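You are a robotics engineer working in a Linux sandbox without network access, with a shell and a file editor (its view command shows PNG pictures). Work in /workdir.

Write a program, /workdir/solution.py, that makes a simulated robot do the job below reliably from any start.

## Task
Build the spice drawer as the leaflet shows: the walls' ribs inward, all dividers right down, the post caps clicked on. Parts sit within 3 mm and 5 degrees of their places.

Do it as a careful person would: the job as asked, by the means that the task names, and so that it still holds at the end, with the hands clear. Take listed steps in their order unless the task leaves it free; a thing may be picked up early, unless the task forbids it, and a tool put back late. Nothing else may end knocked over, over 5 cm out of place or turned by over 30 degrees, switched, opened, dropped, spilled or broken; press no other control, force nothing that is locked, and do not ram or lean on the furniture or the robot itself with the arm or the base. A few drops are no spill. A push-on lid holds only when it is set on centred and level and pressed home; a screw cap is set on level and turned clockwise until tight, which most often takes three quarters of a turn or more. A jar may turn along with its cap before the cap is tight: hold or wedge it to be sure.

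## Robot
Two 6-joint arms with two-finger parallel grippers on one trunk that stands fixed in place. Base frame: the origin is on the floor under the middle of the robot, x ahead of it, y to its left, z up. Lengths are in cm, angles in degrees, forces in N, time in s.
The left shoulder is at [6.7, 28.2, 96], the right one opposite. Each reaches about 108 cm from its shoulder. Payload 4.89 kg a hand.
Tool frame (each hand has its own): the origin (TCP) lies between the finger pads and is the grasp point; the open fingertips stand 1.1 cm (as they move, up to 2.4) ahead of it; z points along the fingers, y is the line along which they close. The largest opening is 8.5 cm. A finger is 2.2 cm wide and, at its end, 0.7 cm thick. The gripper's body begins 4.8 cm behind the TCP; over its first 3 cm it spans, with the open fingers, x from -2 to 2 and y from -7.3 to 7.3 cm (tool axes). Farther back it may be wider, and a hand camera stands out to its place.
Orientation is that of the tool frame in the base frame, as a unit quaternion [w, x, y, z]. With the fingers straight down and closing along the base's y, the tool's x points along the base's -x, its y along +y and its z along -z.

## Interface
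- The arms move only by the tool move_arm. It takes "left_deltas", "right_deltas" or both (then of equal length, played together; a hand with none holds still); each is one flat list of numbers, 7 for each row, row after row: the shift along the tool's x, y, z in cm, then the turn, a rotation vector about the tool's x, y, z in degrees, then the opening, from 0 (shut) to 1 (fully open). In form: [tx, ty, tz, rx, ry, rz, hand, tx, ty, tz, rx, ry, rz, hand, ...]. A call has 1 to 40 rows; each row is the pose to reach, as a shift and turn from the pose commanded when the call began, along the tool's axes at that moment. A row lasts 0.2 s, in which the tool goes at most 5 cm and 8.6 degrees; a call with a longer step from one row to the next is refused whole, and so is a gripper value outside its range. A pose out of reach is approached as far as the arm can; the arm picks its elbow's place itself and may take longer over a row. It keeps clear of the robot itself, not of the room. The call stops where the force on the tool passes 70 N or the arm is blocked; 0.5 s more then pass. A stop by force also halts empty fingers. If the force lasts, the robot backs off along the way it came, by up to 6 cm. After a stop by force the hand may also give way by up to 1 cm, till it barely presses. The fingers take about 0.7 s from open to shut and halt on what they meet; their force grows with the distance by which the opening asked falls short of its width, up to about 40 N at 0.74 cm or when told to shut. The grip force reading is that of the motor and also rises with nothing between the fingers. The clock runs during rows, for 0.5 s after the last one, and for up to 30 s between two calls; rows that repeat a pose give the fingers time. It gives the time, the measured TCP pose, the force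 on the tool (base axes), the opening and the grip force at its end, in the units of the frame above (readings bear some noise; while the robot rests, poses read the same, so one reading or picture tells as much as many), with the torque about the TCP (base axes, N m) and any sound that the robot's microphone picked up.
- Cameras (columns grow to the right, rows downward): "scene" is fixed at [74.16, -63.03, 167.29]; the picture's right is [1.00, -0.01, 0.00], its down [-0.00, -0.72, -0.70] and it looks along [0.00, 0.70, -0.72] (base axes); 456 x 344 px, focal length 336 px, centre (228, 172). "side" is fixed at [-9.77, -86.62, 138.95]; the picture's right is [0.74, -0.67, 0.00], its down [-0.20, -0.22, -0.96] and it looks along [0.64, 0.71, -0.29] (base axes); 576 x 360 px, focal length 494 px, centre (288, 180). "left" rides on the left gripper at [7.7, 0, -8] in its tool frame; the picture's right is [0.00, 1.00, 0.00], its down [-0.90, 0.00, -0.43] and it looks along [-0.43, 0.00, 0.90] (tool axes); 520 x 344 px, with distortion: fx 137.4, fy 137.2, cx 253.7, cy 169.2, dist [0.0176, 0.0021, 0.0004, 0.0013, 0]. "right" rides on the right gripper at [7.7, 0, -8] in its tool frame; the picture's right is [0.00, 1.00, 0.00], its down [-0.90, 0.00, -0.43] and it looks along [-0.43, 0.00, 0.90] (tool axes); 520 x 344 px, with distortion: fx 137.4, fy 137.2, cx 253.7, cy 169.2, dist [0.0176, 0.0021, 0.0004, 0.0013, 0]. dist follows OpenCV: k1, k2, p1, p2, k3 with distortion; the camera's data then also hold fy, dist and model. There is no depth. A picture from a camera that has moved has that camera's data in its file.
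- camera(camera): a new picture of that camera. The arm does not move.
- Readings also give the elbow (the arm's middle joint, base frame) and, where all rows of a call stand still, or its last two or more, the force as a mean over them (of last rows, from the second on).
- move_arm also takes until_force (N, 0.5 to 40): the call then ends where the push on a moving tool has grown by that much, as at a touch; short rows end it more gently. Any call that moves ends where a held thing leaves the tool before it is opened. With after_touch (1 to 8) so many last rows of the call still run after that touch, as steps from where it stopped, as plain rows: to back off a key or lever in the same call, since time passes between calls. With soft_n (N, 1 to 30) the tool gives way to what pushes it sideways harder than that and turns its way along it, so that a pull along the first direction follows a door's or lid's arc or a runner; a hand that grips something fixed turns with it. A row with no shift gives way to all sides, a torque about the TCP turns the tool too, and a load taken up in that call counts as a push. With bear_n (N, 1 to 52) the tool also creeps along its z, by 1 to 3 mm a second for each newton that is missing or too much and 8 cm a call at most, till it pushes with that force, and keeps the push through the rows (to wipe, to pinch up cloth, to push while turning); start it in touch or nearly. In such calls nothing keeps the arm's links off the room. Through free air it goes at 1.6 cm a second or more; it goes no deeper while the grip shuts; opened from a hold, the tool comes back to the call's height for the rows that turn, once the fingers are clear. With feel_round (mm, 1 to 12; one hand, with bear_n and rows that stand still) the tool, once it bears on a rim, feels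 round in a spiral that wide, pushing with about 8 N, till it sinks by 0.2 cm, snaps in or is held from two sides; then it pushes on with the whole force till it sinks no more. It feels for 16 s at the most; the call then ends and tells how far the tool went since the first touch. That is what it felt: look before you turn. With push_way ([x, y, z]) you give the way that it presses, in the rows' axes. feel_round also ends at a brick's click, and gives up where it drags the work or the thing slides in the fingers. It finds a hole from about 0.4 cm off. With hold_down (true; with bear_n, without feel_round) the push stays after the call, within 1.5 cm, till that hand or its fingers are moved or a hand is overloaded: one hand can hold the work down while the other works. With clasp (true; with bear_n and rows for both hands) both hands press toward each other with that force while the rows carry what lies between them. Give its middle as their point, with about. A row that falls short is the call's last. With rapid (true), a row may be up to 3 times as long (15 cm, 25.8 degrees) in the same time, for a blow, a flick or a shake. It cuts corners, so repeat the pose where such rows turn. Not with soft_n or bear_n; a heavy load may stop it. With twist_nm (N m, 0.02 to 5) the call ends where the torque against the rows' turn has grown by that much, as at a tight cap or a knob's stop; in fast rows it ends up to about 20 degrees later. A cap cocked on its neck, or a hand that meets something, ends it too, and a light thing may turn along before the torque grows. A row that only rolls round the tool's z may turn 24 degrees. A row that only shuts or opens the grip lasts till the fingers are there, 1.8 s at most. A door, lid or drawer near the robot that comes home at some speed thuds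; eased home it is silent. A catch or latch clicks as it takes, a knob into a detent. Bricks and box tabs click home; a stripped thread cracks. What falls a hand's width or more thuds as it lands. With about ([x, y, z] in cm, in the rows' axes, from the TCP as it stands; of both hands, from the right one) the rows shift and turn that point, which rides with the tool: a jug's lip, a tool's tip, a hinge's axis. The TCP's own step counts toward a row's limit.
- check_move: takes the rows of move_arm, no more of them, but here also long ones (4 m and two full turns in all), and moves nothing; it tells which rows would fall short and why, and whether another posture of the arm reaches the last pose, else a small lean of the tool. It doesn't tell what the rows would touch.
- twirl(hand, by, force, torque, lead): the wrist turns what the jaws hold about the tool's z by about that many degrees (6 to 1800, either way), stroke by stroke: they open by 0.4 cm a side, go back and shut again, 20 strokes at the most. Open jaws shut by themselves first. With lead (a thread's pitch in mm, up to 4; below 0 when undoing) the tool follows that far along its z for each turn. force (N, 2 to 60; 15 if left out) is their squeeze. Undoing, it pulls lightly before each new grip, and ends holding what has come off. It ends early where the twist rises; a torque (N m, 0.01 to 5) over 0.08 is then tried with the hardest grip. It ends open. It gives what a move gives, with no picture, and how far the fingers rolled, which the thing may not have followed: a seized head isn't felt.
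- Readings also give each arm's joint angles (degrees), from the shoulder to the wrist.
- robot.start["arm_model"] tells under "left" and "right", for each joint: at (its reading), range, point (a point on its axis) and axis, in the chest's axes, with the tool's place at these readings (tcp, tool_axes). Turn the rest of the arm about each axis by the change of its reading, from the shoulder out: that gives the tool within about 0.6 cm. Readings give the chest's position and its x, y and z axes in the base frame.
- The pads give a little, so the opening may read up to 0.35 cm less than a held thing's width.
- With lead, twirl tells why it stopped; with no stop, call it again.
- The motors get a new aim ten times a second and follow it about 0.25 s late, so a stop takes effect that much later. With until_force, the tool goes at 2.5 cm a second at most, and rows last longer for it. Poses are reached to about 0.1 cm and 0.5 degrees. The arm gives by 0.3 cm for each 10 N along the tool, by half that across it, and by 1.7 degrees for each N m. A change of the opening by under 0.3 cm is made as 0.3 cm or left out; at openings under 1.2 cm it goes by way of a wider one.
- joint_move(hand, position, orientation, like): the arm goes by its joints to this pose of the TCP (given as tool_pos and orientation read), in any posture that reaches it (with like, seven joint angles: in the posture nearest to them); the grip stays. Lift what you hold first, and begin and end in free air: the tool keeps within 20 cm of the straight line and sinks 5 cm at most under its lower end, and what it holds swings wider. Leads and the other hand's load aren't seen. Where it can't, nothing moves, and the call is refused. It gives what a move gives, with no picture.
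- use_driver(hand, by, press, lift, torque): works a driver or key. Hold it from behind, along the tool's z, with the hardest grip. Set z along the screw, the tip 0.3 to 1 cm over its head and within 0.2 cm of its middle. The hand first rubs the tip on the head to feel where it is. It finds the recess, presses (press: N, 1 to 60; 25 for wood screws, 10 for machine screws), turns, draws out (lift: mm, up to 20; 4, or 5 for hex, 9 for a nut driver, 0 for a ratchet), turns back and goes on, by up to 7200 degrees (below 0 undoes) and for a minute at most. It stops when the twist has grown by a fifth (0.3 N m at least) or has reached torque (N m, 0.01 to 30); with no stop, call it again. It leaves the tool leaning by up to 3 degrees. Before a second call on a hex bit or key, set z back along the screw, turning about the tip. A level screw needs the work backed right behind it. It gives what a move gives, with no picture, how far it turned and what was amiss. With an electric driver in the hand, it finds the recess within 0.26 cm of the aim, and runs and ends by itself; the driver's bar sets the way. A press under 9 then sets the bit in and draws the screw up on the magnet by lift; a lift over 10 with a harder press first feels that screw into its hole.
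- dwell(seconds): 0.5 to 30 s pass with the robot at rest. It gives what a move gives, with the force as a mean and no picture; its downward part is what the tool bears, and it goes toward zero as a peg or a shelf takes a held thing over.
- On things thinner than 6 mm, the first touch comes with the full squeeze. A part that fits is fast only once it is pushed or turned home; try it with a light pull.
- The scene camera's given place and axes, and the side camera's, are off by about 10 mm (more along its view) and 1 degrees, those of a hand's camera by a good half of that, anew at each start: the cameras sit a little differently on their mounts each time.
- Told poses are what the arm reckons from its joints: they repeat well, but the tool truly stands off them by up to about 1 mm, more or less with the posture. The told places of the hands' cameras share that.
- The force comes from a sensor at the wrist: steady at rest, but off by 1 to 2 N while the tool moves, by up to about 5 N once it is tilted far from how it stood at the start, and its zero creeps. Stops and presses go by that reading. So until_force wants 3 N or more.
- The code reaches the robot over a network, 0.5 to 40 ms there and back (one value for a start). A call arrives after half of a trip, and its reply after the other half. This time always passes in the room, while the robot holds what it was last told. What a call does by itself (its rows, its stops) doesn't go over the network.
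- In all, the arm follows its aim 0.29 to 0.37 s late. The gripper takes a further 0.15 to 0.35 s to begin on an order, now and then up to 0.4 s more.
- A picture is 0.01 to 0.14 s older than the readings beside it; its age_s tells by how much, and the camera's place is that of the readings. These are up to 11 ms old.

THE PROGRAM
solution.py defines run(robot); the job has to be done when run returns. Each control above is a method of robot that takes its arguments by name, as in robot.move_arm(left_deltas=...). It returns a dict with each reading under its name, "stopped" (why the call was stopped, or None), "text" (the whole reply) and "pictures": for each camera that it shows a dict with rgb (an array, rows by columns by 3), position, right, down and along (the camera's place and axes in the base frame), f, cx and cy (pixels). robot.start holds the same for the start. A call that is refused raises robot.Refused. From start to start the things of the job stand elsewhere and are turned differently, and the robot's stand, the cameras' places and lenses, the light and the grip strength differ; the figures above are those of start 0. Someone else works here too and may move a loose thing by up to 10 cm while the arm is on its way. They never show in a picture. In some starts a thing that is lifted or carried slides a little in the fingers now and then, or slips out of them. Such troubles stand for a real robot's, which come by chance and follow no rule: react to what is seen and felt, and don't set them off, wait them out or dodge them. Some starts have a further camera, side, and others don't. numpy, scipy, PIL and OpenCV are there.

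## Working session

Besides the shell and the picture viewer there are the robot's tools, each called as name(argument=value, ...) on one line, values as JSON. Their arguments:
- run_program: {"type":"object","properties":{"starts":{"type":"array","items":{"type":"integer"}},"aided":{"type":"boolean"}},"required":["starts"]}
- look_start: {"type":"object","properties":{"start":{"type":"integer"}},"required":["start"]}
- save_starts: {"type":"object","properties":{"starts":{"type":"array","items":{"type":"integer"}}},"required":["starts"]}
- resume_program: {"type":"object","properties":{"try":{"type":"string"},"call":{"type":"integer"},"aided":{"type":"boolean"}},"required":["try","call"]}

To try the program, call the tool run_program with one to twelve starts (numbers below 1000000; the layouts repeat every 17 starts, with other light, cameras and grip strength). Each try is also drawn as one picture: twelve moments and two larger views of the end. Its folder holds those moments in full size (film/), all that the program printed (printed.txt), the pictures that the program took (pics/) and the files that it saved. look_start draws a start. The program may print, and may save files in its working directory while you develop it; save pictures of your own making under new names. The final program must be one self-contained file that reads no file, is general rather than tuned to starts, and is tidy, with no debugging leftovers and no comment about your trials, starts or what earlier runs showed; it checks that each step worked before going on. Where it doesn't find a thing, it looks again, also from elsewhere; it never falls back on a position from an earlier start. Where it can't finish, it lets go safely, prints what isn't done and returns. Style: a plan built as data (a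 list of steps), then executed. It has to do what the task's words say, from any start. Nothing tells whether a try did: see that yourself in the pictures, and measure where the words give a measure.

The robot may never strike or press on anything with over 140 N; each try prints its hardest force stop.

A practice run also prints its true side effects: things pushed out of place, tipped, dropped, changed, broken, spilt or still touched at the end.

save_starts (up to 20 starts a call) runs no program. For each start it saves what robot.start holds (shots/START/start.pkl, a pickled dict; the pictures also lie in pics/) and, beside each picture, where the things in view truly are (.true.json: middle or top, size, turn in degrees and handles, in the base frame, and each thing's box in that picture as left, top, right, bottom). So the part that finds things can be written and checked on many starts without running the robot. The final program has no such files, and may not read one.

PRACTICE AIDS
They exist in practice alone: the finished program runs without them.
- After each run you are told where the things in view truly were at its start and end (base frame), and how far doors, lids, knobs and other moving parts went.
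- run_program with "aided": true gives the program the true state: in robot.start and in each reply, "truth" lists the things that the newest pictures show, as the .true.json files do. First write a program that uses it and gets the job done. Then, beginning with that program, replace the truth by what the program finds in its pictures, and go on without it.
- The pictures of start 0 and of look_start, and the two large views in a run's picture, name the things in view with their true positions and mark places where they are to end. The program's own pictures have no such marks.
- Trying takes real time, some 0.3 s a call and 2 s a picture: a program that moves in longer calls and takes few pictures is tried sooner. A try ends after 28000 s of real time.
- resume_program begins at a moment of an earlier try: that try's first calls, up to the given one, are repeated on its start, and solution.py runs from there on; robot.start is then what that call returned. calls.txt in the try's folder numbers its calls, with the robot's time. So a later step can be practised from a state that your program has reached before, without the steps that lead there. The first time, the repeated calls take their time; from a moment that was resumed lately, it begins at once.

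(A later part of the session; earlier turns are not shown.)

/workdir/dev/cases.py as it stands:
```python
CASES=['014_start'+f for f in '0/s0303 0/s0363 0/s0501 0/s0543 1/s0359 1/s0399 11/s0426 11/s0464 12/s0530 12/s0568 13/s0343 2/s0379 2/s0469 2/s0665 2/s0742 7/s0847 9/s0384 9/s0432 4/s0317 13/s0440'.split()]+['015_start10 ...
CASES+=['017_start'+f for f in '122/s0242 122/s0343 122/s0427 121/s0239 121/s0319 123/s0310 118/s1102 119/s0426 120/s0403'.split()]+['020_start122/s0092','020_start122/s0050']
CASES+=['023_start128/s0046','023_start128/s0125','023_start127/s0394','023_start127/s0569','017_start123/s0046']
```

```bash
cd /workdir; ls runs/029_start149 | head -50; grep -n "!!\|STOP\|recover\|drag\|hand_over" runs/029_start149/log.txt | cut -c1-200 | head -40; grep "stock \[" runs/029_start149/log.txt | cut -c1-260 | head -40
```

```text
calls.txt
film
film.png
log.txt
m0160.pkl
m0171.pkl
m0189.pkl
m0212.pkl
m0223.pkl
pics
printed.txt
s0046.pkl
s0086.pkl
s0143.pkl
s0268.pkl
s0308.pkl
s0350.pkl
s0392.pkl
s0432.pkl
s0470.pkl
s0510.pkl
s0552.pkl
s0592.pkl
solution.py
17:[ 211.9 c98]   !! Lost the left hand missed its grip
18:[ 211.9 c98] recover
76:[ 493.3 c223]  !! Lost a post is missing
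77:[ 493.3 c223] recover
85:[ 568.2 c268]  !! Lost a post is missing
86:[ 568.2 c268] recover
94:[ 659.3 c308]  !! Lost a post is missing
95:[ 659.3 c308] recover
103:[ 752.4 c350]  !! Lost a post is missing
104:[ 752.4 c350] recover
112:[ 846.2 c392]  !! Lost a post is missing
113:[ 846.2 c392] recover
121:[ 940.3 c432]  !! Lost a post is missing
122:[ 940.3 c432] recover
130:[1026.9 c470]  !! Lost a post is missing
131:[1026.9 c470] recover
139:[1117.6 c510]  !! Lost a post is missing
140:[1117.6 c510] recover
148:[1211.3 c552]  !! Lost a post is missing
149:[1211.3 c552] recover
157:[1305.5 c592]  !! Lost a post is missing
[  66.8 c46]   stock ['post', 'post', 'short wall', 'short wall', 'cap', 'cap'] [('post', [-9.3, 23.3, -0.2, -1.0, 89.7, -2.3]), ('post', [-13.5, 31.0, -0.1, 0.1, 0.1, -0.5]), ('cap', [-0.2, 41.6, -1.6, 0.0, 0.0, 0.1]), ('cap', [17.1, 1.0, -1.6, -0.0, 0.0, 0.1
[ 159.1 c86]   stock ['post', 'post', 'short wall', 'short wall', 'cap', 'cap'] [('post', [-9.3, 23.3, -0.2, 0.1, 89.7, -1.3]), ('post', [-13.5, 30.9, -0.1, -0.3, 0.1, -0.1]), ('cap', [-0.3, 41.6, -1.6, 0.0, 0.0, 0.1]), ('cap', [17.1, 1.0, -1.6, -0.0, 0.0, 0.1
[ 284.4 c143]   stock ['post', 'post', 'short wall', 'short wall', 'cap', 'cap', 'cap'] [('post', [-9.3, 23.2, -0.2, -1.0, 89.6, -2.5]), ('post', [-13.5, 31.0, -0.1, -0.1, 0.0, -0.4]), ('cap', [-0.2, 41.6, -1.6, 0.0, 0.0, 0.1]), ('long divider', [7.2, 25.0, -1
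[ 568.2 c268]   stock ['post', 'post', 'short wall', 'short wall', 'cap', 'cap', 'cap'] [('cap', [-0.2, 41.6, -1.6, 0.0, 0.0, 0.1]), ('long divider', [7.2, 25.0, -1.1, 0.1, 0.0, -0.5]), ('long divider', [7.0, 28.9, -1.1, 2.5, 0.0, -0.1]), ('long wall', [7.0, 3
[ 659.3 c308]   stock ['post', 'post', 'short wall', 'short wall', 'cap', 'cap', 'cap'] [('cap', [-0.3, 41.6, -1.6, 0.0, 0.0, 0.1]), ('long divider', [7.2, 25.0, -1.1, -0.2, 0.1, -0.6]), ('long divider', [7.0, 28.7, -1.1, 0.8, -0.0, -0.0]), ('long wall', [7.0,
[ 752.4 c350]   stock ['post', 'post', 'short wall', 'short wall', 'cap', 'cap'] [('cap', [19.4, -3.9, -1.6, -0.0, 0.0, 0.1]), ('cap', [-0.3, 41.6, -1.6, 0.0, 0.0, 0.1]), ('long divider', [7.2, 25.1, -1.2, 0.7, 0.0, -0.5]), ('long divider', [7.0, 28.7, -1.1, 0
[ 846.2 c392]   stock ['post', 'post', 'short wall', 'short wall', 'cap', 'cap'] [('cap', [19.4, -3.9, -1.6, 0.0, 0.0, 0.1]), ('cap', [-0.3, 41.6, -1.6, 0.0, 0.0, 0.1]), ('long divider', [7.2, 25.1, -1.1, 0.3, 0.1, -0.5]), ('long divider', [7.0, 28.8, -1.1, 1.
[ 940.3 c432]   stock ['post', 'post', 'short wall', 'short wall', 'cap', 'cap'] [('cap', [19.4, -3.9, -1.6, 0.0, 0.0, 0.1]), ('cap', [-0.2, 41.6, -1.6, 0.0, 0.0, 0.0]), ('long divider', [7.2, 25.1, -1.1, 0.7, 0.0, -0.4]), ('long divider', [7.0, 28.7, -1.1, 0.
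[1026.9 c470]   stock ['post', 'post', 'short wall', 'short wall', 'cap', 'cap'] [('cap', [19.4, -3.9, -1.6, 0.0, 0.0, 0.1]), ('cap', [-0.3, 41.6, -1.6, 0.0, 0.0, 0.0]), ('long divider', [7.2, 25.0, -1.2, -0.1, -0.0, -0.5]), ('long divider', [7.0, 28.7, -1.2, 
[1117.6 c510]   stock ['post', 'post', 'short wall', 'short wall', 'cap', 'cap'] [('cap', [19.4, -3.9, -1.6, 0.0, 0.0, 0.1]), ('cap', [-0.3, 41.6, -1.6, 0.0, 0.0, 0.0]), ('long divider', [7.2, 25.1, -1.1, 0.9, 0.1, -0.4]), ('long divider', [7.0, 28.7, -1.1, 0.
[1211.3 c552]   stock ['post', 'post', 'short wall', 'short wall', 'cap', 'cap'] [('cap', [19.4, -3.9, -1.6, 0.0, 0.0, 0.1]), ('cap', [-0.3, 41.6, -1.6, 0.0, 0.0, 0.0]), ('long divider', [7.2, 25.1, -1.1, 0.5, -0.0, -0.5]), ('long divider', [7.0, 28.7, -1.1, 0
[1305.5 c592]   stock ['post', 'post', 'short wall', 'short wall', 'cap', 'cap'] [('cap', [19.4, -3.9, -1.6, 0.0, 0.0, 0.1]), ('cap', [-0.3, 41.6, -1.6, 0.0, 0.0, 0.0]), ('long divider', [7.2, 25.1, -1.1, 0.4, 0.1, -0.5]), ('long divider', [7.0, 28.7, -1.1, 0.
```

```bash
cd /workdir; cat src/60_looking.py
```

```text
# ----------------------------------------------------------------------------------- looking
# How far a pose may be off, along and about the thing's own axes.

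FLAT_DOUBT = (0.4, 0.4, 0.02, 0.02, 0.02, 1)
HELD_DOUBT = (0.4, 0.1, 0.4, 0.7, 3, 0.7)
HOME_DOUBT = (0.2, 0.1, 0.4, 1, 1.5, 1)
MOUNT_DOUBT = (0.7,) * 6
SWAY_DOUBT = (0.08, 0.08, 0.05, 0.08, 0.08, 0.08)
SEEN = 0.3
BARS = (0.46, 0.44, 0.44, 0.4, 0.36, 0.33, SEEN)
BASE_ATTITUDES = shift(z=WORKTOP + 1.6) @ turn(z=np.arange(-30, 31, 5))

# Tool places of the survey on either side of the base: x, y, turn and forward tilt.
STATIONS = [(-8, 10, 0, 0), (-8, 26, 0, 0), (-8, 42, 0, 0), (2, 41, 0, 5), (2, 27, 0, 5),
            (8, 32, 0, 25), (4, 7, 0, 25), (-7, 7, 70, 0), (-7, 18, 150, 0), (-9, 35, 150, 0)]


def stands(part):
    """Whether a part stands straight on the worktop, on the base or in a rack."""
    return abs(part.pose[2, 2]) > 0.98 and lowest(part.boxes) < WORKTOP + 1.9


def loose_doubt(part):
    if part.kind is POST:
        return 0.5, 0.5, 0.5, 6, 6, 10
    if part.kind is CAP:
        return (0.5, 0.5, 0.002, 0.01, 0.01, 0.01) if stands(part) else (0.5, 0.5, 0.5, 8, 8, 0.01)
    return (0.8, 0.4, 0.15, 4, 0.5, 1) if stands(part) else (0.8, 0.5, 0.5, 5, 2, 2)


def flips(part):
    """The ways round that a part may be; one that stands is not upside down."""
    return part.kind.flips[::1 + stands(part)]


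def slides(kind):
    """Shifts of a part along itself, at which many of its edges would still fit."""
    return shift(x=1.46 * np.r_[-4:0, 1:5] if kind.plate else [-0.6, 0.6])


def attitudes(kind, fallen):
    """The ways a part may stand or lie, in families that are sought one by one."""
    def resting(levels, yaws, tips):
        poses = chain(turn(z=yaws), tips, shift(z=-kind.height / 2))
        poses = shift(z=WORKTOP - lowest(poses[:, None] @ kind.solids)) @ poses
        return chain(shift(z=levels), poses)

    if kind is CAP and not fallen:
        return [resting([0, 1.6], 0, np.eye(4))]
    if kind is CAP:
        return [resting([2.5, 8.9], 0, np.eye(4)),
                resting([0, 1.6], np.arange(0, 180, 15), turn(y=90)),
                resting([0, 1.6], np.arange(0, 360, 20), turn(y=[35, 60]))]
    if kind is POST and fallen:
        return [resting([2.5, 5.6, 7.6], np.arange(0, 180, 9), turn(y=90)),
                resting([0, 1.6, 4.5], np.arange(0, 360, 12), turn(y=[45, 60, 75]))]
    if kind is POST:
        rolls = turn(z=[0, 22, 45, 67])
        return [resting([0, 0.4, 1.6], np.arange(0, 90, 15), np.eye(4)),
                resting([0], np.arange(0, 360, 12), chain(turn(y=28), rolls)),
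                resting([0, 0.7], np.arange(0, 360, 10), turn(y=[70, 80])),
                resting([0, 0.8, 1.6], np.arange(0, 180, 9), turn(y=90))]
    if not fallen:
        return [resting([0.6], np.arange(-2.1, 2.2, 0.7), np.eye(4))]
    return [resting([0, 1.6], np.arange(0, 180, 2), np.eye(4)),
            resting([0, 1.6], np.arange(0, 180, 2), turn(x=90)),
            resting([5.6, 6.6, 7.6, 8.6], np.arange(0, 180, 2), turn(x=90)),
            resting([0.3], np.arange(0, 360, 3), turn(x=[20, 38, 55, 72]))]


def nearest(views, part, count=8):
    """The views that see the part's middle from closest by."""
    views = [view for view in views if view.shows(part.middle[None], 0 * UP, NOTHING)[0]] or views
    return sorted(views, key=lambda view: length(spot(view.pose) - part.middle))[:count]


class Scene(Cell):
    """Finds the parts and keeps track of them."""

    def __init__(self, robot):
        super().__init__(robot)
        self.built, self.doubted, self.sought = [], [], None

    def shoot(self, arm):
        picture = self.robot.camera(camera=arm.name)["pictures"][arm.name]
        arm.view = View(picture, arm, np.concatenate([one.boxes() for one in self.arms]))
        return arm.view

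    def tour(self, arm, poses):
        """Takes a picture from each of the tool poses that the arm can get to."""
        views = []
        for pose in poses:
            if self.room(arm, pose[None], alone=True)[0] > 1:
                self.travel(arm, pose)
                views.append(self.shoot(arm))
        return views

    def survey(self, stray=0):
        views = []
        for arm in self.arms:
            x, y, yaw, tilt = (STATIONS + stray * self.random.uniform(
                (-4, -4, -25, 0), (2, 4, 25, 15), (len(STATIONS), 4))).T
            stations = shift(x, y * arm.side, 15) @ turn(z=-yaw * arm.side) @ turn(y=-tilt) @ DOWN
            arm.grip(WIDEST)
            views += self.tour(arm, self.layout @ stations)
            self.park(arm)
        return views

    def find_base(self):
        for y in (36, 22):
            views = [view for arm in self.arms for view in
                     self.tour(arm, [shift(54, y * arm.side, WORKTOP + 26) @ turn(y=-25) @ DOWN])]
            field = EdgeField(views, (40, -60), (120, 60), pitch=0.5, blur=2.5)
            poses = field.candidates(BASE, BASE_ATTITUDES, count=5, spacing=3)
            marks = []
            for pose in poses:
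                base = Thing(BASE, pose)
                for view in views:
                    view.mount = Thing(None, np.eye(4))
                refine({base: (2, 2, 0.01, 0.01, 0.01, 3), **{v.mount: MOUNT_DOUBT for v in views}},
                       views, NOTHING, (6, 4, 3, 2, 1.5))
                marks.append((quality(base, views, NOTHING), base))
            mark, base = max(marks, key=lambda pair: pair[0])
            if mark > 0.42:
                return base
        raise Trouble("the base is not to be seen")

    def calibrate(self, views):
        """Finds how each camera sits on its hand, and brings both arms' readings to agree."""
        seen = []
        for arm in self.arms:
            own = [view for view in views if view.mount is arm.mount]
            fits = []
            for reaches in ((16, 12, 10, 8, 6, 4), (10, 8, 6, 6, 4, 4), (6, 5, 4)):
                base, arm.mount.pose = Thing(BASE, self.base.pose), np.eye(4)
                refine({base: (2, 2, 0.04, 0.01, 0.01, 3), arm.mount: MOUNT_DOUBT}, own, NOTHING,
                       (*reaches, 3, 2, 1.5, 1.5))
                fits.append((quality(base, own, NOTHING), base.pose, arm.mount.pose))
            mark, pose, arm.mount.pose = max(fits, key=lambda fit: fit[0])
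            if mark < 0.45:
                raise Trouble(f"the {arm.name} camera does not show the base well")
            seen.append(pose)
        self.base.pose = seen[0] @ from_twist(to_twist(between(*seen)) / 2)
        for arm, pose in zip(self.arms, seen):
            change = self.base.pose @ np.linalg.inv(pose)
            arm.bias, arm.aim = change @ arm.bias, change @ arm.aim
            for view in views:
                if view.mount is arm.mount:
                    view.told = change @ view.told

    def get_bearings(self):
        """Finds the base, calibrates the cameras on it and finds all the parts."""
        base = self.find_base()
        self.base, self.layout = base, base.pose
        self.fixed = self.layout @ np.array([box((-22, 25), 200, (-2, 8.5)), *FURNITURE])
        views = self.survey()
        self.calibrate(views)
        self.layout = base.pose
        self.fixed = self.layout @ np.concatenate([FURNITURE, STANDS])
        self.parts = []
        self.take_stock(views)
        if self.missing():
            self.take_stock(self.survey(stray=1))

    def shape(self, without=None):
        """The base with what is built on it."""
        shape = BASE
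        for kind, number in self.built:
            if (kind, number) != without:
                shape = shape.joined(kind, HOMES[kind][number])
        return shape

    def find_frame(self, views):
        """Fits the base to new views, and seeks it farther off if it has been moved."""
        others, middle = self.solids([self.base]), spot(self.base.pose)[:2]
        fits = [Thing(self.base.kind, self.base.pose)]
        marks = [settle(fits[0], FLAT_DOUBT, views, others, 3)]
        if marks[0] < SEEN:
            field = EdgeField(views, middle - 14, middle + 14, pitch=0.5, blur=2.5)
            for pose in field.candidates(self.base.kind, BASE_ATTITUDES, count=4, spacing=2):
                fits.append(Thing(self.base.kind, pose))
                marks.append(settle(fits[-1], np.multiply(FLAT_DOUBT, 2), views, self.fixed, 3))
        if max(marks) < 0.8 * SEEN:
            raise Lost("the base is not to be seen")
        self.base.pose = fits[np.argmax(marks)].pose

    def missing(self):
        kinds = [kind for kind, homes in HOMES.items() for _ in homes]
        for kind in [part.kind for part in self.parts] + [kind for kind, _ in self.built]:
            kinds.remove(kind)
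        return kinds

    def take_stock(self, views):
        """Checks the known parts in the views of a survey and seeks the missing ones."""
        self.doubted = []
        for part in list(self.parts):
            near, others, former = nearest(views, part), self.solids([part]), copy.copy(part)
            if reconsider(part, loose_doubt(part), near, others, 2, slides(part.kind)) < SEEN:
                self.parts.remove(part)
                self.doubted.append(former)
        middle = spot(self.layout)[:2]
        for kinds in (WALLS + DIVIDERS, [CAP], [POST]):
            if set(kinds) & set(self.missing()):
                known = self.solids()[len(self.fixed):]
                self.detect(EdgeField(views, middle - (26, 58), middle + (24, 52), known=known),
                            kinds)

    def reinstate(self, views):
        """Takes back the doubted parts that turn out to have been merely covered."""
        for part in map(copy.copy, self.doubted):
            near, others = nearest(views, part), self.solids()
            settle(part, loose_doubt(part), near, others, 2)
            confirmed, shown = evidence(part, part.kind.edges, near, others)
            if confirmed >= SEEN * shown and self.possible(part.kind, part.pose[None])[0]:
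                self.parts.append(part)

    def guesses(self, field, kinds, fallen):
        """Families of likely poses for the missing ones of these kinds, each best first."""
        kinds = [kind for kind in kinds if kind in self.missing()]
        families = [(kind, field.candidates(kind, poses, 400))
                    for kind in kinds for poses in attitudes(kind, fallen)]
        if fallen and kinds and kinds[0].plate:
            lines = field.lines(120)
            points = spot(chain(lines, shift(x=np.linspace(-4, 4, 5))))
            new = lines[inside(points, swollen(self.solids(), 0.3)).reshape(-1, 5).sum(1) < 3]
            families += [(kind, field.plates(kind, new[k:32:2])) for kind in kinds for k in (0, 1)]
        return [(kind, poses[right_colour(kind, poses, field.views)]) for kind, poses in families]

    def possible(self, kind, poses):
        """At which of the poses a missing part of this kind has room, and something to rest on."""
        things = self.solids()[len(self.fixed):]
        known = np.concatenate([self.layout @ FURNITURE, things])
        supports = np.concatenate([self.layout @ FURNITURE[:1], self.layout @ STANDS, things,
                                   *(part.boxes for part in self.doubted)])
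        boxes = poses[:, None] @ kind.solids
        cores = boxes[:, :1] @ box(0.85 if kind.plate else 1, 1, 1)
        depth = spot(between(self.layout, cores))[:, 0, 0]
        return ((clearance(cores, known) > min(-0.5, -0.35 * kind.width))
                & (clearance(shift(z=-1) @ boxes, supports, 0.1) < 0)
                & (lowest(cores) > WORKTOP - 0.5) & (depth > -20) & (depth < 22.3)
                & (kind in self.missing()))

    def rank(self, part, views, bar):
        """How much speaks for a guess; nothing if too few of its edges are confirmed and new."""
        others = self.solids()
        mark = novelty(part, views, others)
        if mark < bar or not right_colour(part.kind, part.pose[None], views, others)[0]:
            return 0
        return (mark + agreement(part, part.kind.edges, views, others)) * part.kind.length ** 0.5

    def detect(self, field, kinds):
        """Takes on the best fitting guesses for missing parts, one by one. While none fits well
        enough, the search grows wider and the bar lower."""
        families, pool, misses = self.guesses(field, kinds, False), [], 0
        while misses < len(BARS) and any(kind in self.missing() for kind in kinds):
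            for k, (kind, poses) in enumerate(families):
                poses = poses[self.possible(kind, poses)]
                families[k] = kind, poses[4:]
                for pose in poses[:4]:
                    part = Thing(kind, pose)
                    settle(part, loose_doubt(part), nearest(field.views, part, 6), self.solids(),
                           1, flips(part))
                    pool.append(part)
            pool = [part for part in pool if self.possible(part.kind, part.pose[None])[0]]
            ranks = [self.rank(part, nearest(field.views, part), BARS[misses]) for part in pool]
            if any(ranks):
                part = pool.pop(np.argmax(ranks))
                near, others = nearest(field.views, part), self.solids()
                if misses > 1:
                    reconsider(part, loose_doubt(part), near, others, 1, slides(part.kind))
                settle(part, loose_doubt(part), near, others, 6, flips(part))
                self.parts.append(part)
                self.reinstate(field.views)
            else:
                misses += 1
                if misses == 2:
                    families += self.guesses(field, kinds, True)

    def insight(self, view, thing, solids):
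        """What a view would tell about a thing's pose, as an information matrix."""
        edges = thing.kind.edges[::len(thing.kind.edges) // 120 + 1]
        points, directions = placed(edges, thing.pose)
        seen = view.shows(points, directions, solids)
        rates = view.slant(points[seen], directions[seen])[3]
        levers = leverage(thing.pose, points[seen],
                          rates * np.minimum(1, 10 / (length(rates)[:, None] + 1e-9)))
        return levers.T @ levers

    def look(self, arm, things, count, views=(), avoid=()):
        """Takes pictures of the things from places that tell most about the first of them."""
        views, solids = list(views), self.solids()
        known = [sum((self.insight(view, thing, solids) for view in views),
                     np.diag([4.0, 4, 4, 0.1, 0.1, 0.1])) for thing in things]
        poses = self.vantages(arm, things[0], avoid)
        gains = []
        for pose, boxes in zip(poses, arm.sweep(poses, arm.opening)):
            view = copy.copy(arm.view)
            view.told, view.arms = pose @ CAMERA, np.concatenate([boxes, self.other(arm).boxes()])
            gains.append([self.insight(view, thing, solids) for thing in things])
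        count += len(views)
        for _ in range(min(count + 2, len(poses))):
            if len(views) == count:
                break
            worth = np.linalg.slogdet(np.array(known) + gains)[1] @ (1, 0.3)[:len(things)]
            angles = arm.posture(poses)[0] - arm.posture(arm.aim)[0]
            best = np.argmax(worth - 0.8 * length(angles))
            try:
                self.travel(arm, poses[best], counts=(0, 30))
                views.append(self.shoot(arm))
                known = np.array(known) + gains[best]
            except NoWay:
                pass
            poses, gains = np.delete(poses, best, 0), np.delete(gains, best, 0)
        if not views:
            raise NoWay(f"the {arm.name} camera cannot get a view of a {things[0].kind.name}")
        return views

    def vantages(self, arm, thing, avoid):
        """Free tool poses from which the hand's camera has the thing before it."""
        heading, tilt, yaw, across, above, distance = self.random.uniform(
            (-130, 0, -160, -0.7, -0.6, 0), (130, 60, 160, 0.7, 0.05, 1), (1500, 6)).T
        distance = 12 + 0.15 * thing.kind.length + 25 * distance ** 2
        poses = turn(z=heading) @ turn(y=-tilt) @ turn(z=yaw - heading) @ DOWN
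        sight = shift(*(unit(vector(across, above, 1)) * distance[:, None]).T)
        poses = shift(*(thing.middle - spot(poses @ CAMERA @ sight)).T) @ poses
        poses = poses[arm.posture(poses)[1]]
        poses = poses[self.room(arm, poses, alone=True) > 2]
        if len(avoid):
            poses = poses[clearance(arm.sweep(poses, arm.opening), avoid, 5) > 4.5]
        return poses[:90]
```

```bash
cd /workdir; sed -n 1,90p runs/029_start149/log.txt | cut -c1-330; cat dev/t_sv.py; cat dev/t_pic.py
```

```text
[   0.0 c0] get_bearings
[  66.8 c46]  take_stock <20>
[  66.8 c46]   stock ['post', 'post', 'short wall', 'short wall', 'cap', 'cap'] [('post', [-9.3, 23.3, -0.2, -1.0, 89.7, -2.3]), ('post', [-13.5, 31.0, -0.1, 0.1, 0.1, -0.5]), ('cap', [-0.2, 41.6, -1.6, 0.0, 0.0, 0.1]), ('cap', [17.1, 1.0, -1.6, -0.0, 0.0, 0.1]), ('long divider', [7.2, 25.0, -1.2, -0.0, 0.1, -0.5]), ('long divid
[ 159.1 c86]  take_stock <19>
[ 159.1 c86]   stock ['post', 'post', 'short wall', 'short wall', 'cap', 'cap'] [('post', [-9.3, 23.3, -0.2, 0.1, 89.7, -1.3]), ('post', [-13.5, 30.9, -0.1, -0.3, 0.1, -0.1]), ('cap', [-0.3, 41.6, -1.6, 0.0, 0.0, 0.1]), ('cap', [17.1, 1.0, -1.6, -0.0, 0.0, 0.1]), ('long divider', [7.2, 25.1, -1.2, 0.9, -0.0, -0.4]), ('long divid
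[ 159.1 c86] stage_caps
[ 159.1 c86]  scheme cap@[94.42 13.94 91.  ] [-5.  5.  0.]
[ 159.1 c86]   -> left set 0 x-0.3 z0.6 t18 rest None
[ 159.1 c86]  inspect left cap@[94.42 13.94 91.  ]
[ 196.8 c90]   locate [ 0.11  0.08  0.   -0.01  0.01  0.  ] q 0.50 [22.01 38.  ]
[ 196.8 c90]   inspected [17.2  1.1 -1.6 -0.   0.   0.1] up [-0. -0.  1.]
[ 196.8 c90]  scheme cap@[94.53 14.02 91.  ] [-5.  5.  0.]
[ 196.8 c90]   -> left set 0 x0.3 z0.6 t-18 rest None
[ 196.8 c90]  take left cap@[94.53 14.02 91.  ] G 5 [v,v]
[ 201.0 c93]   locate [-0.   -0.01  0.    0.01  0.01 -0.01] q 0.58 [28.59 38.  ]
[ 206.9 c96]   gap 0.0 31.1 F [0.0, 1.2, 0.1]
[ 211.9 c98]   !! Lost the left hand missed its grip
[ 211.9 c98] recover
[ 211.9 c98]  free_hands
[ 284.4 c143]  review <20>
[ 284.4 c143]  take_stock <20>
[ 284.4 c143]   stock ['post', 'post', 'short wall', 'short wall', 'cap', 'cap', 'cap'] [('post', [-9.3, 23.2, -0.2, -1.0, 89.6, -2.5]), ('post', [-13.5, 31.0, -0.1, -0.1, 0.0, -0.4]), ('cap', [-0.2, 41.6, -1.6, 0.0, 0.0, 0.1]), ('long divider', [7.2, 25.0, -1.2, -0.3, 0.0, -0.4]), ('long divider', [7.0, 28.7, -1.1, 0.4, -0.0, -
[ 284.4 c143] stage_caps
[ 284.4 c143] install post [0,1,2,3]
[ 284.4 c143]  scheme post@[63.92 43.93 92.52] [-12.  15.   0.]
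[ 284.4 c143]   -> left set 0 x0.0 z3.9 t-0 rest None
[ 284.4 c143]  inspect left post@[63.92 43.93 92.52]
[ 319.9 c147]   locate [-0.03  0.   -0.05  0.16  0.04  0.24] q 0.63 [ 55.84 118.  ]
[ 319.9 c147]   inspected [-13.5  31.   -0.1   0.1   0.   -0.1] up [-0.  0.  1.]
[ 319.9 c147]  scheme post@[63.89 43.94 92.48] [-12.  15.   0.]
[ 319.9 c147]   -> left set 0 x0.0 z3.9 t-0 rest None
[ 319.9 c147]  take left post@[63.89 43.94 92.48] G 25 [v,v]
[ 326.8 c150]   locate [ 0.01 -0.01  0.02 -0.22 -0.18  0.04] q 0.60 [ 46.33 111.  ]
[ 332.8 c153]   gap 2.79 38.2 F [0.1, 0.6, -0.8]
[ 334.7 c154]  insert left [-12.  15.   0.]
[ 334.7 c154]   hover left [-12.  15.   0.]
[ 345.0 c160]    measure 3 part [ 0.03  0.09  0.01  0.52  0.44 -0.37] base [-0.01  0.02  0.04] q 0.65 0.79 rel [-11.92  15.1    2.52]
[ 349.7 c162]   lower 2.0 pitch [-0.01] -> None
[ 352.3 c164]  press 8 sank -0.00
[ 352.3 c164]  let_go left
[ 365.5 c171]  measure 3 part [ 0.03 -0.02 -0.1  -0.04 -0.1   0.67] base [ 0.02  0.01 -0.08] q 0.65 0.84 rel [-12.01  14.95  -0.1 ]
[ 365.5 c171]  astray [ 0.07 -0.1 ]
[ 365.5 c171]  scheme post@[68.05 36.22 92.37] [12. 15.  0.]
[ 365.5 c171]   -> left set 0 x-0.3 z0.5 t105 rest [-0.53  8.47  1.4 ]
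[ 365.5 c171]  inspect left post@[68.05 36.22 92.37]
[ 385.4 c176]   locate [-0.03  0.03  0.    0.16 -0.07  0.69] q 0.49 [37.19 95.  ]
[ 385.4 c176]   inspected [-9.3 23.4 -0.2  2.8 88.5  0.4] up [-1.    0.04  0.03]
[ 385.4 c176]  scheme post@[68.05 36.41 92.45] [12. 15.  0.]
[ 385.4 c176]   -> left set 0 x0.4 z0.3 t105 rest [-5.5 -0.   1.4]
[ 385.4 c176]  take left post@[68.05 36.41 92.45] G 325 [v,v]
[ 394.8 c179]   locate [-0.01 -0.02 -0.   -0.17  0.21  0.61] q 0.57 [47.68 78.  ]
[ 400.6 c182]   gap 2.79 37.6 F [0.6, 0.9, -1.0]
[ 404.1 c183]  leave left [-5.5 -0.   1.4]
[ 404.1 c183]   hover left [-5.5 -0.   1.4]
[ 419.5 c189]    measure 3 part [ 0.13 -0.09 -0.25  0.54  0.37 -0.23] base [ 0.06 -0.03 -0.04] q 0.65 0.66 rel [-5.24  0.14  3.71]
[ 423.4 c191]   feel 4 left 0.25 F [1.1, -0.1, 0.1] T [0.02, 0.17, -0.01] miss [-0.01 -0.01  0.25]
[ 423.4 c191]   let_go left
[ 428.1 c193]  scheme post@[71.89 12.97 94.01] [12. 15.  0.]
[ 428.1 c193]   -> left set 0 x0.1 z4.6 t-30 rest None
[ 428.1 c193]  inspect left post@[71.89 12.97 94.01]
[ 440.1 c198]   locate [ 0.   -0.   -0.   -0.   -0.01  0.  ] q 0.60 [ 57.63 117.  ]
[ 440.1 c198]   inspected [-12.4   0.1   1.4 127.2  -0.5 126.6] up [ 1.  0. -0.]
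[ 440.1 c198]  scheme post@[64.93 13.04 94.  ] [12. 15.  0.]
[ 440.1 c198]   -> left set 0 x-0.3 z3.9 t60 rest None
[ 440.1 c198]  take left post@[64.93 13.04 94.  ] G 152 [v,v]
[ 447.1 c201]   locate [ 0.   -0.02 -0.06 -0.45  0.09  0.1 ] q 0.55 [ 48.38 124.  ]
[ 453.0 c204]   gap 2.79 38.2 F [0.6, -0.5, 0.0]
[ 454.9 c205]  insert left [12. 15.  0.]
[ 454.9 c205]   hover left [12. 15.  0.]
[ 474.4 c212]    measure 3 part [ 0.16 -0.09 -0.2  -0.21 -0.08  0.07] base [-0.01  0.13  0.2 ] q 0.60 0.66 rel [12.18 14.92  2.24]
[ 478.9 c214]   lower 2.0 pitch [0.3] -> None
[ 481.7 c216]  press 8 sank 0.01
[ 481.7 c216]  let_go left
[ 493.3 c223]  measure 3 part [-0.14 -0.02 -0.03 -0.37 -0.08 -0.46] base [ 0.01 -0.01 -0.03] q 0.60 0.62 rel [12.   14.88 -0.03]
[ 493.3 c223]  astray [ 0.16 -0.02]
[ 493.3 c223]  !! Lost a post is missing
[ 493.3 c223] recover
[ 493.3 c223]  free_hands
[ 568.2 c268]  review <20>
[ 568.2 c268]   built post 2 [ 0.64  0.07 -0.07]
[ 568.2 c268]   built post 0 [0.58 0.11 0.01]
[ 568.2 c268]  take_stock <20>
[ 568.2 c268]   stock ['post', 'post', 'short wall', 'short wall', 'cap', 'cap', 'cap'] [('cap', [-0.2, 41.6, -1.6, 0.0, 0.0, 0.1]), ('long divider', [7.2, 25.0, -1.1, 0.1, 0.0, -0.5]), ('long divider', [7.0, 28.9, -1.1, 2.5, 0.0, -0.1]), ('long wall', [7.0, 32.3, -1.0, 0.0, 0.1, -0.1]), ('long divider', [7.0, 21.5, -1.2, -0.3, 
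[ 568.2 c268] install post [0,1,2,3]
[ 568.2 c268]  !! Lost a post is missing
[ 568.2 c268] recover
[ 568.2 c268]  free_hands
[ 659.3 c308]  review <19>
[ 659.3 c308]   built post 2 [ 0.63  0.05 -0.07]
[ 659.3 c308]   built post 0 [ 0.6   0.12 -0.03]
# re-run take_stock on survey dumps: python t_sv.py part-index nparts pattern...
exec(open('/workdir/dev/mock.py').read()); exec(open('/workdir/dev/cases.py').read())
fs=[f'/workdir/runs/{c}.pkl' for c in CASES] if sys.argv[2]=='cases' else sorted(f for p in sys.argv[2:] for f in glob.glob(f'/workdir/runs/{p}.pkl'))
for f in fs[int(sys.argv[1])::2]:
    d=pickle.load(open(f,'rb')); V=sviews(d); B=restore(Builder(Mock(0)),d,False); B.base.pose=d['base1']; old=list(B.parts)
    t=time.time(); B.take_stock(V); out=[]
    for p in B.parts:
        T=[np.array(x['centre']) for x in d['truth'] if x['name']==NAMES.get(p.kind.name,p.kind.name)]
        e=length(np.array(T)-centre(p.kind,p.pose)).min()
        if p.kind is CAP and e>.5: e=-min([length(spot(q)-spot(p.pose)) for k,q in d['parts1'] if k=='cap'],default=9)
        if abs(e)>.45 or (p not in old and old): out.append(f"{p.kind.name}:{e:.1f}/q{quality(p,nearest(V,p),B.solids([p])):.2f},{novelty(p,nearest(V,p),B.solids([p])):.2f}/up{p.pose[2,2]:.2f}")
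    print(f[14:-4],round(time.time()-t),'missing',[k.name for k in B.missing()],*out,flush=True)
# crop the 3 nearest survey views round a point: t_pic.py dump x y z ...
exec(open('/workdir/dev/mock.py').read())
ims=[]
A=sys.argv[1:]
for k in range(0,len(A),4):
    d=pickle.load(open(f'/workdir/runs/{A[k]}.pkl','rb')); V=sviews(d); c=np.array(A[k+1:k+4],float); B=restore(Builder(Mock(0)),d)
    t=Thing(CAP,shift(*c)); ps=[p for p in B.parts if length(p.middle-c)<3]
    for p in ps: print(A[k],p.kind.name,p.middle,'up',p.pose[2,:3],'low',lowest(p.boxes).round(2))
    for v in nearest(V,t,4): ims.append(overlay(v,ps if len(ims)%2 else [],B.solids(ps),2,c,75))
sheet(ims,4)
```

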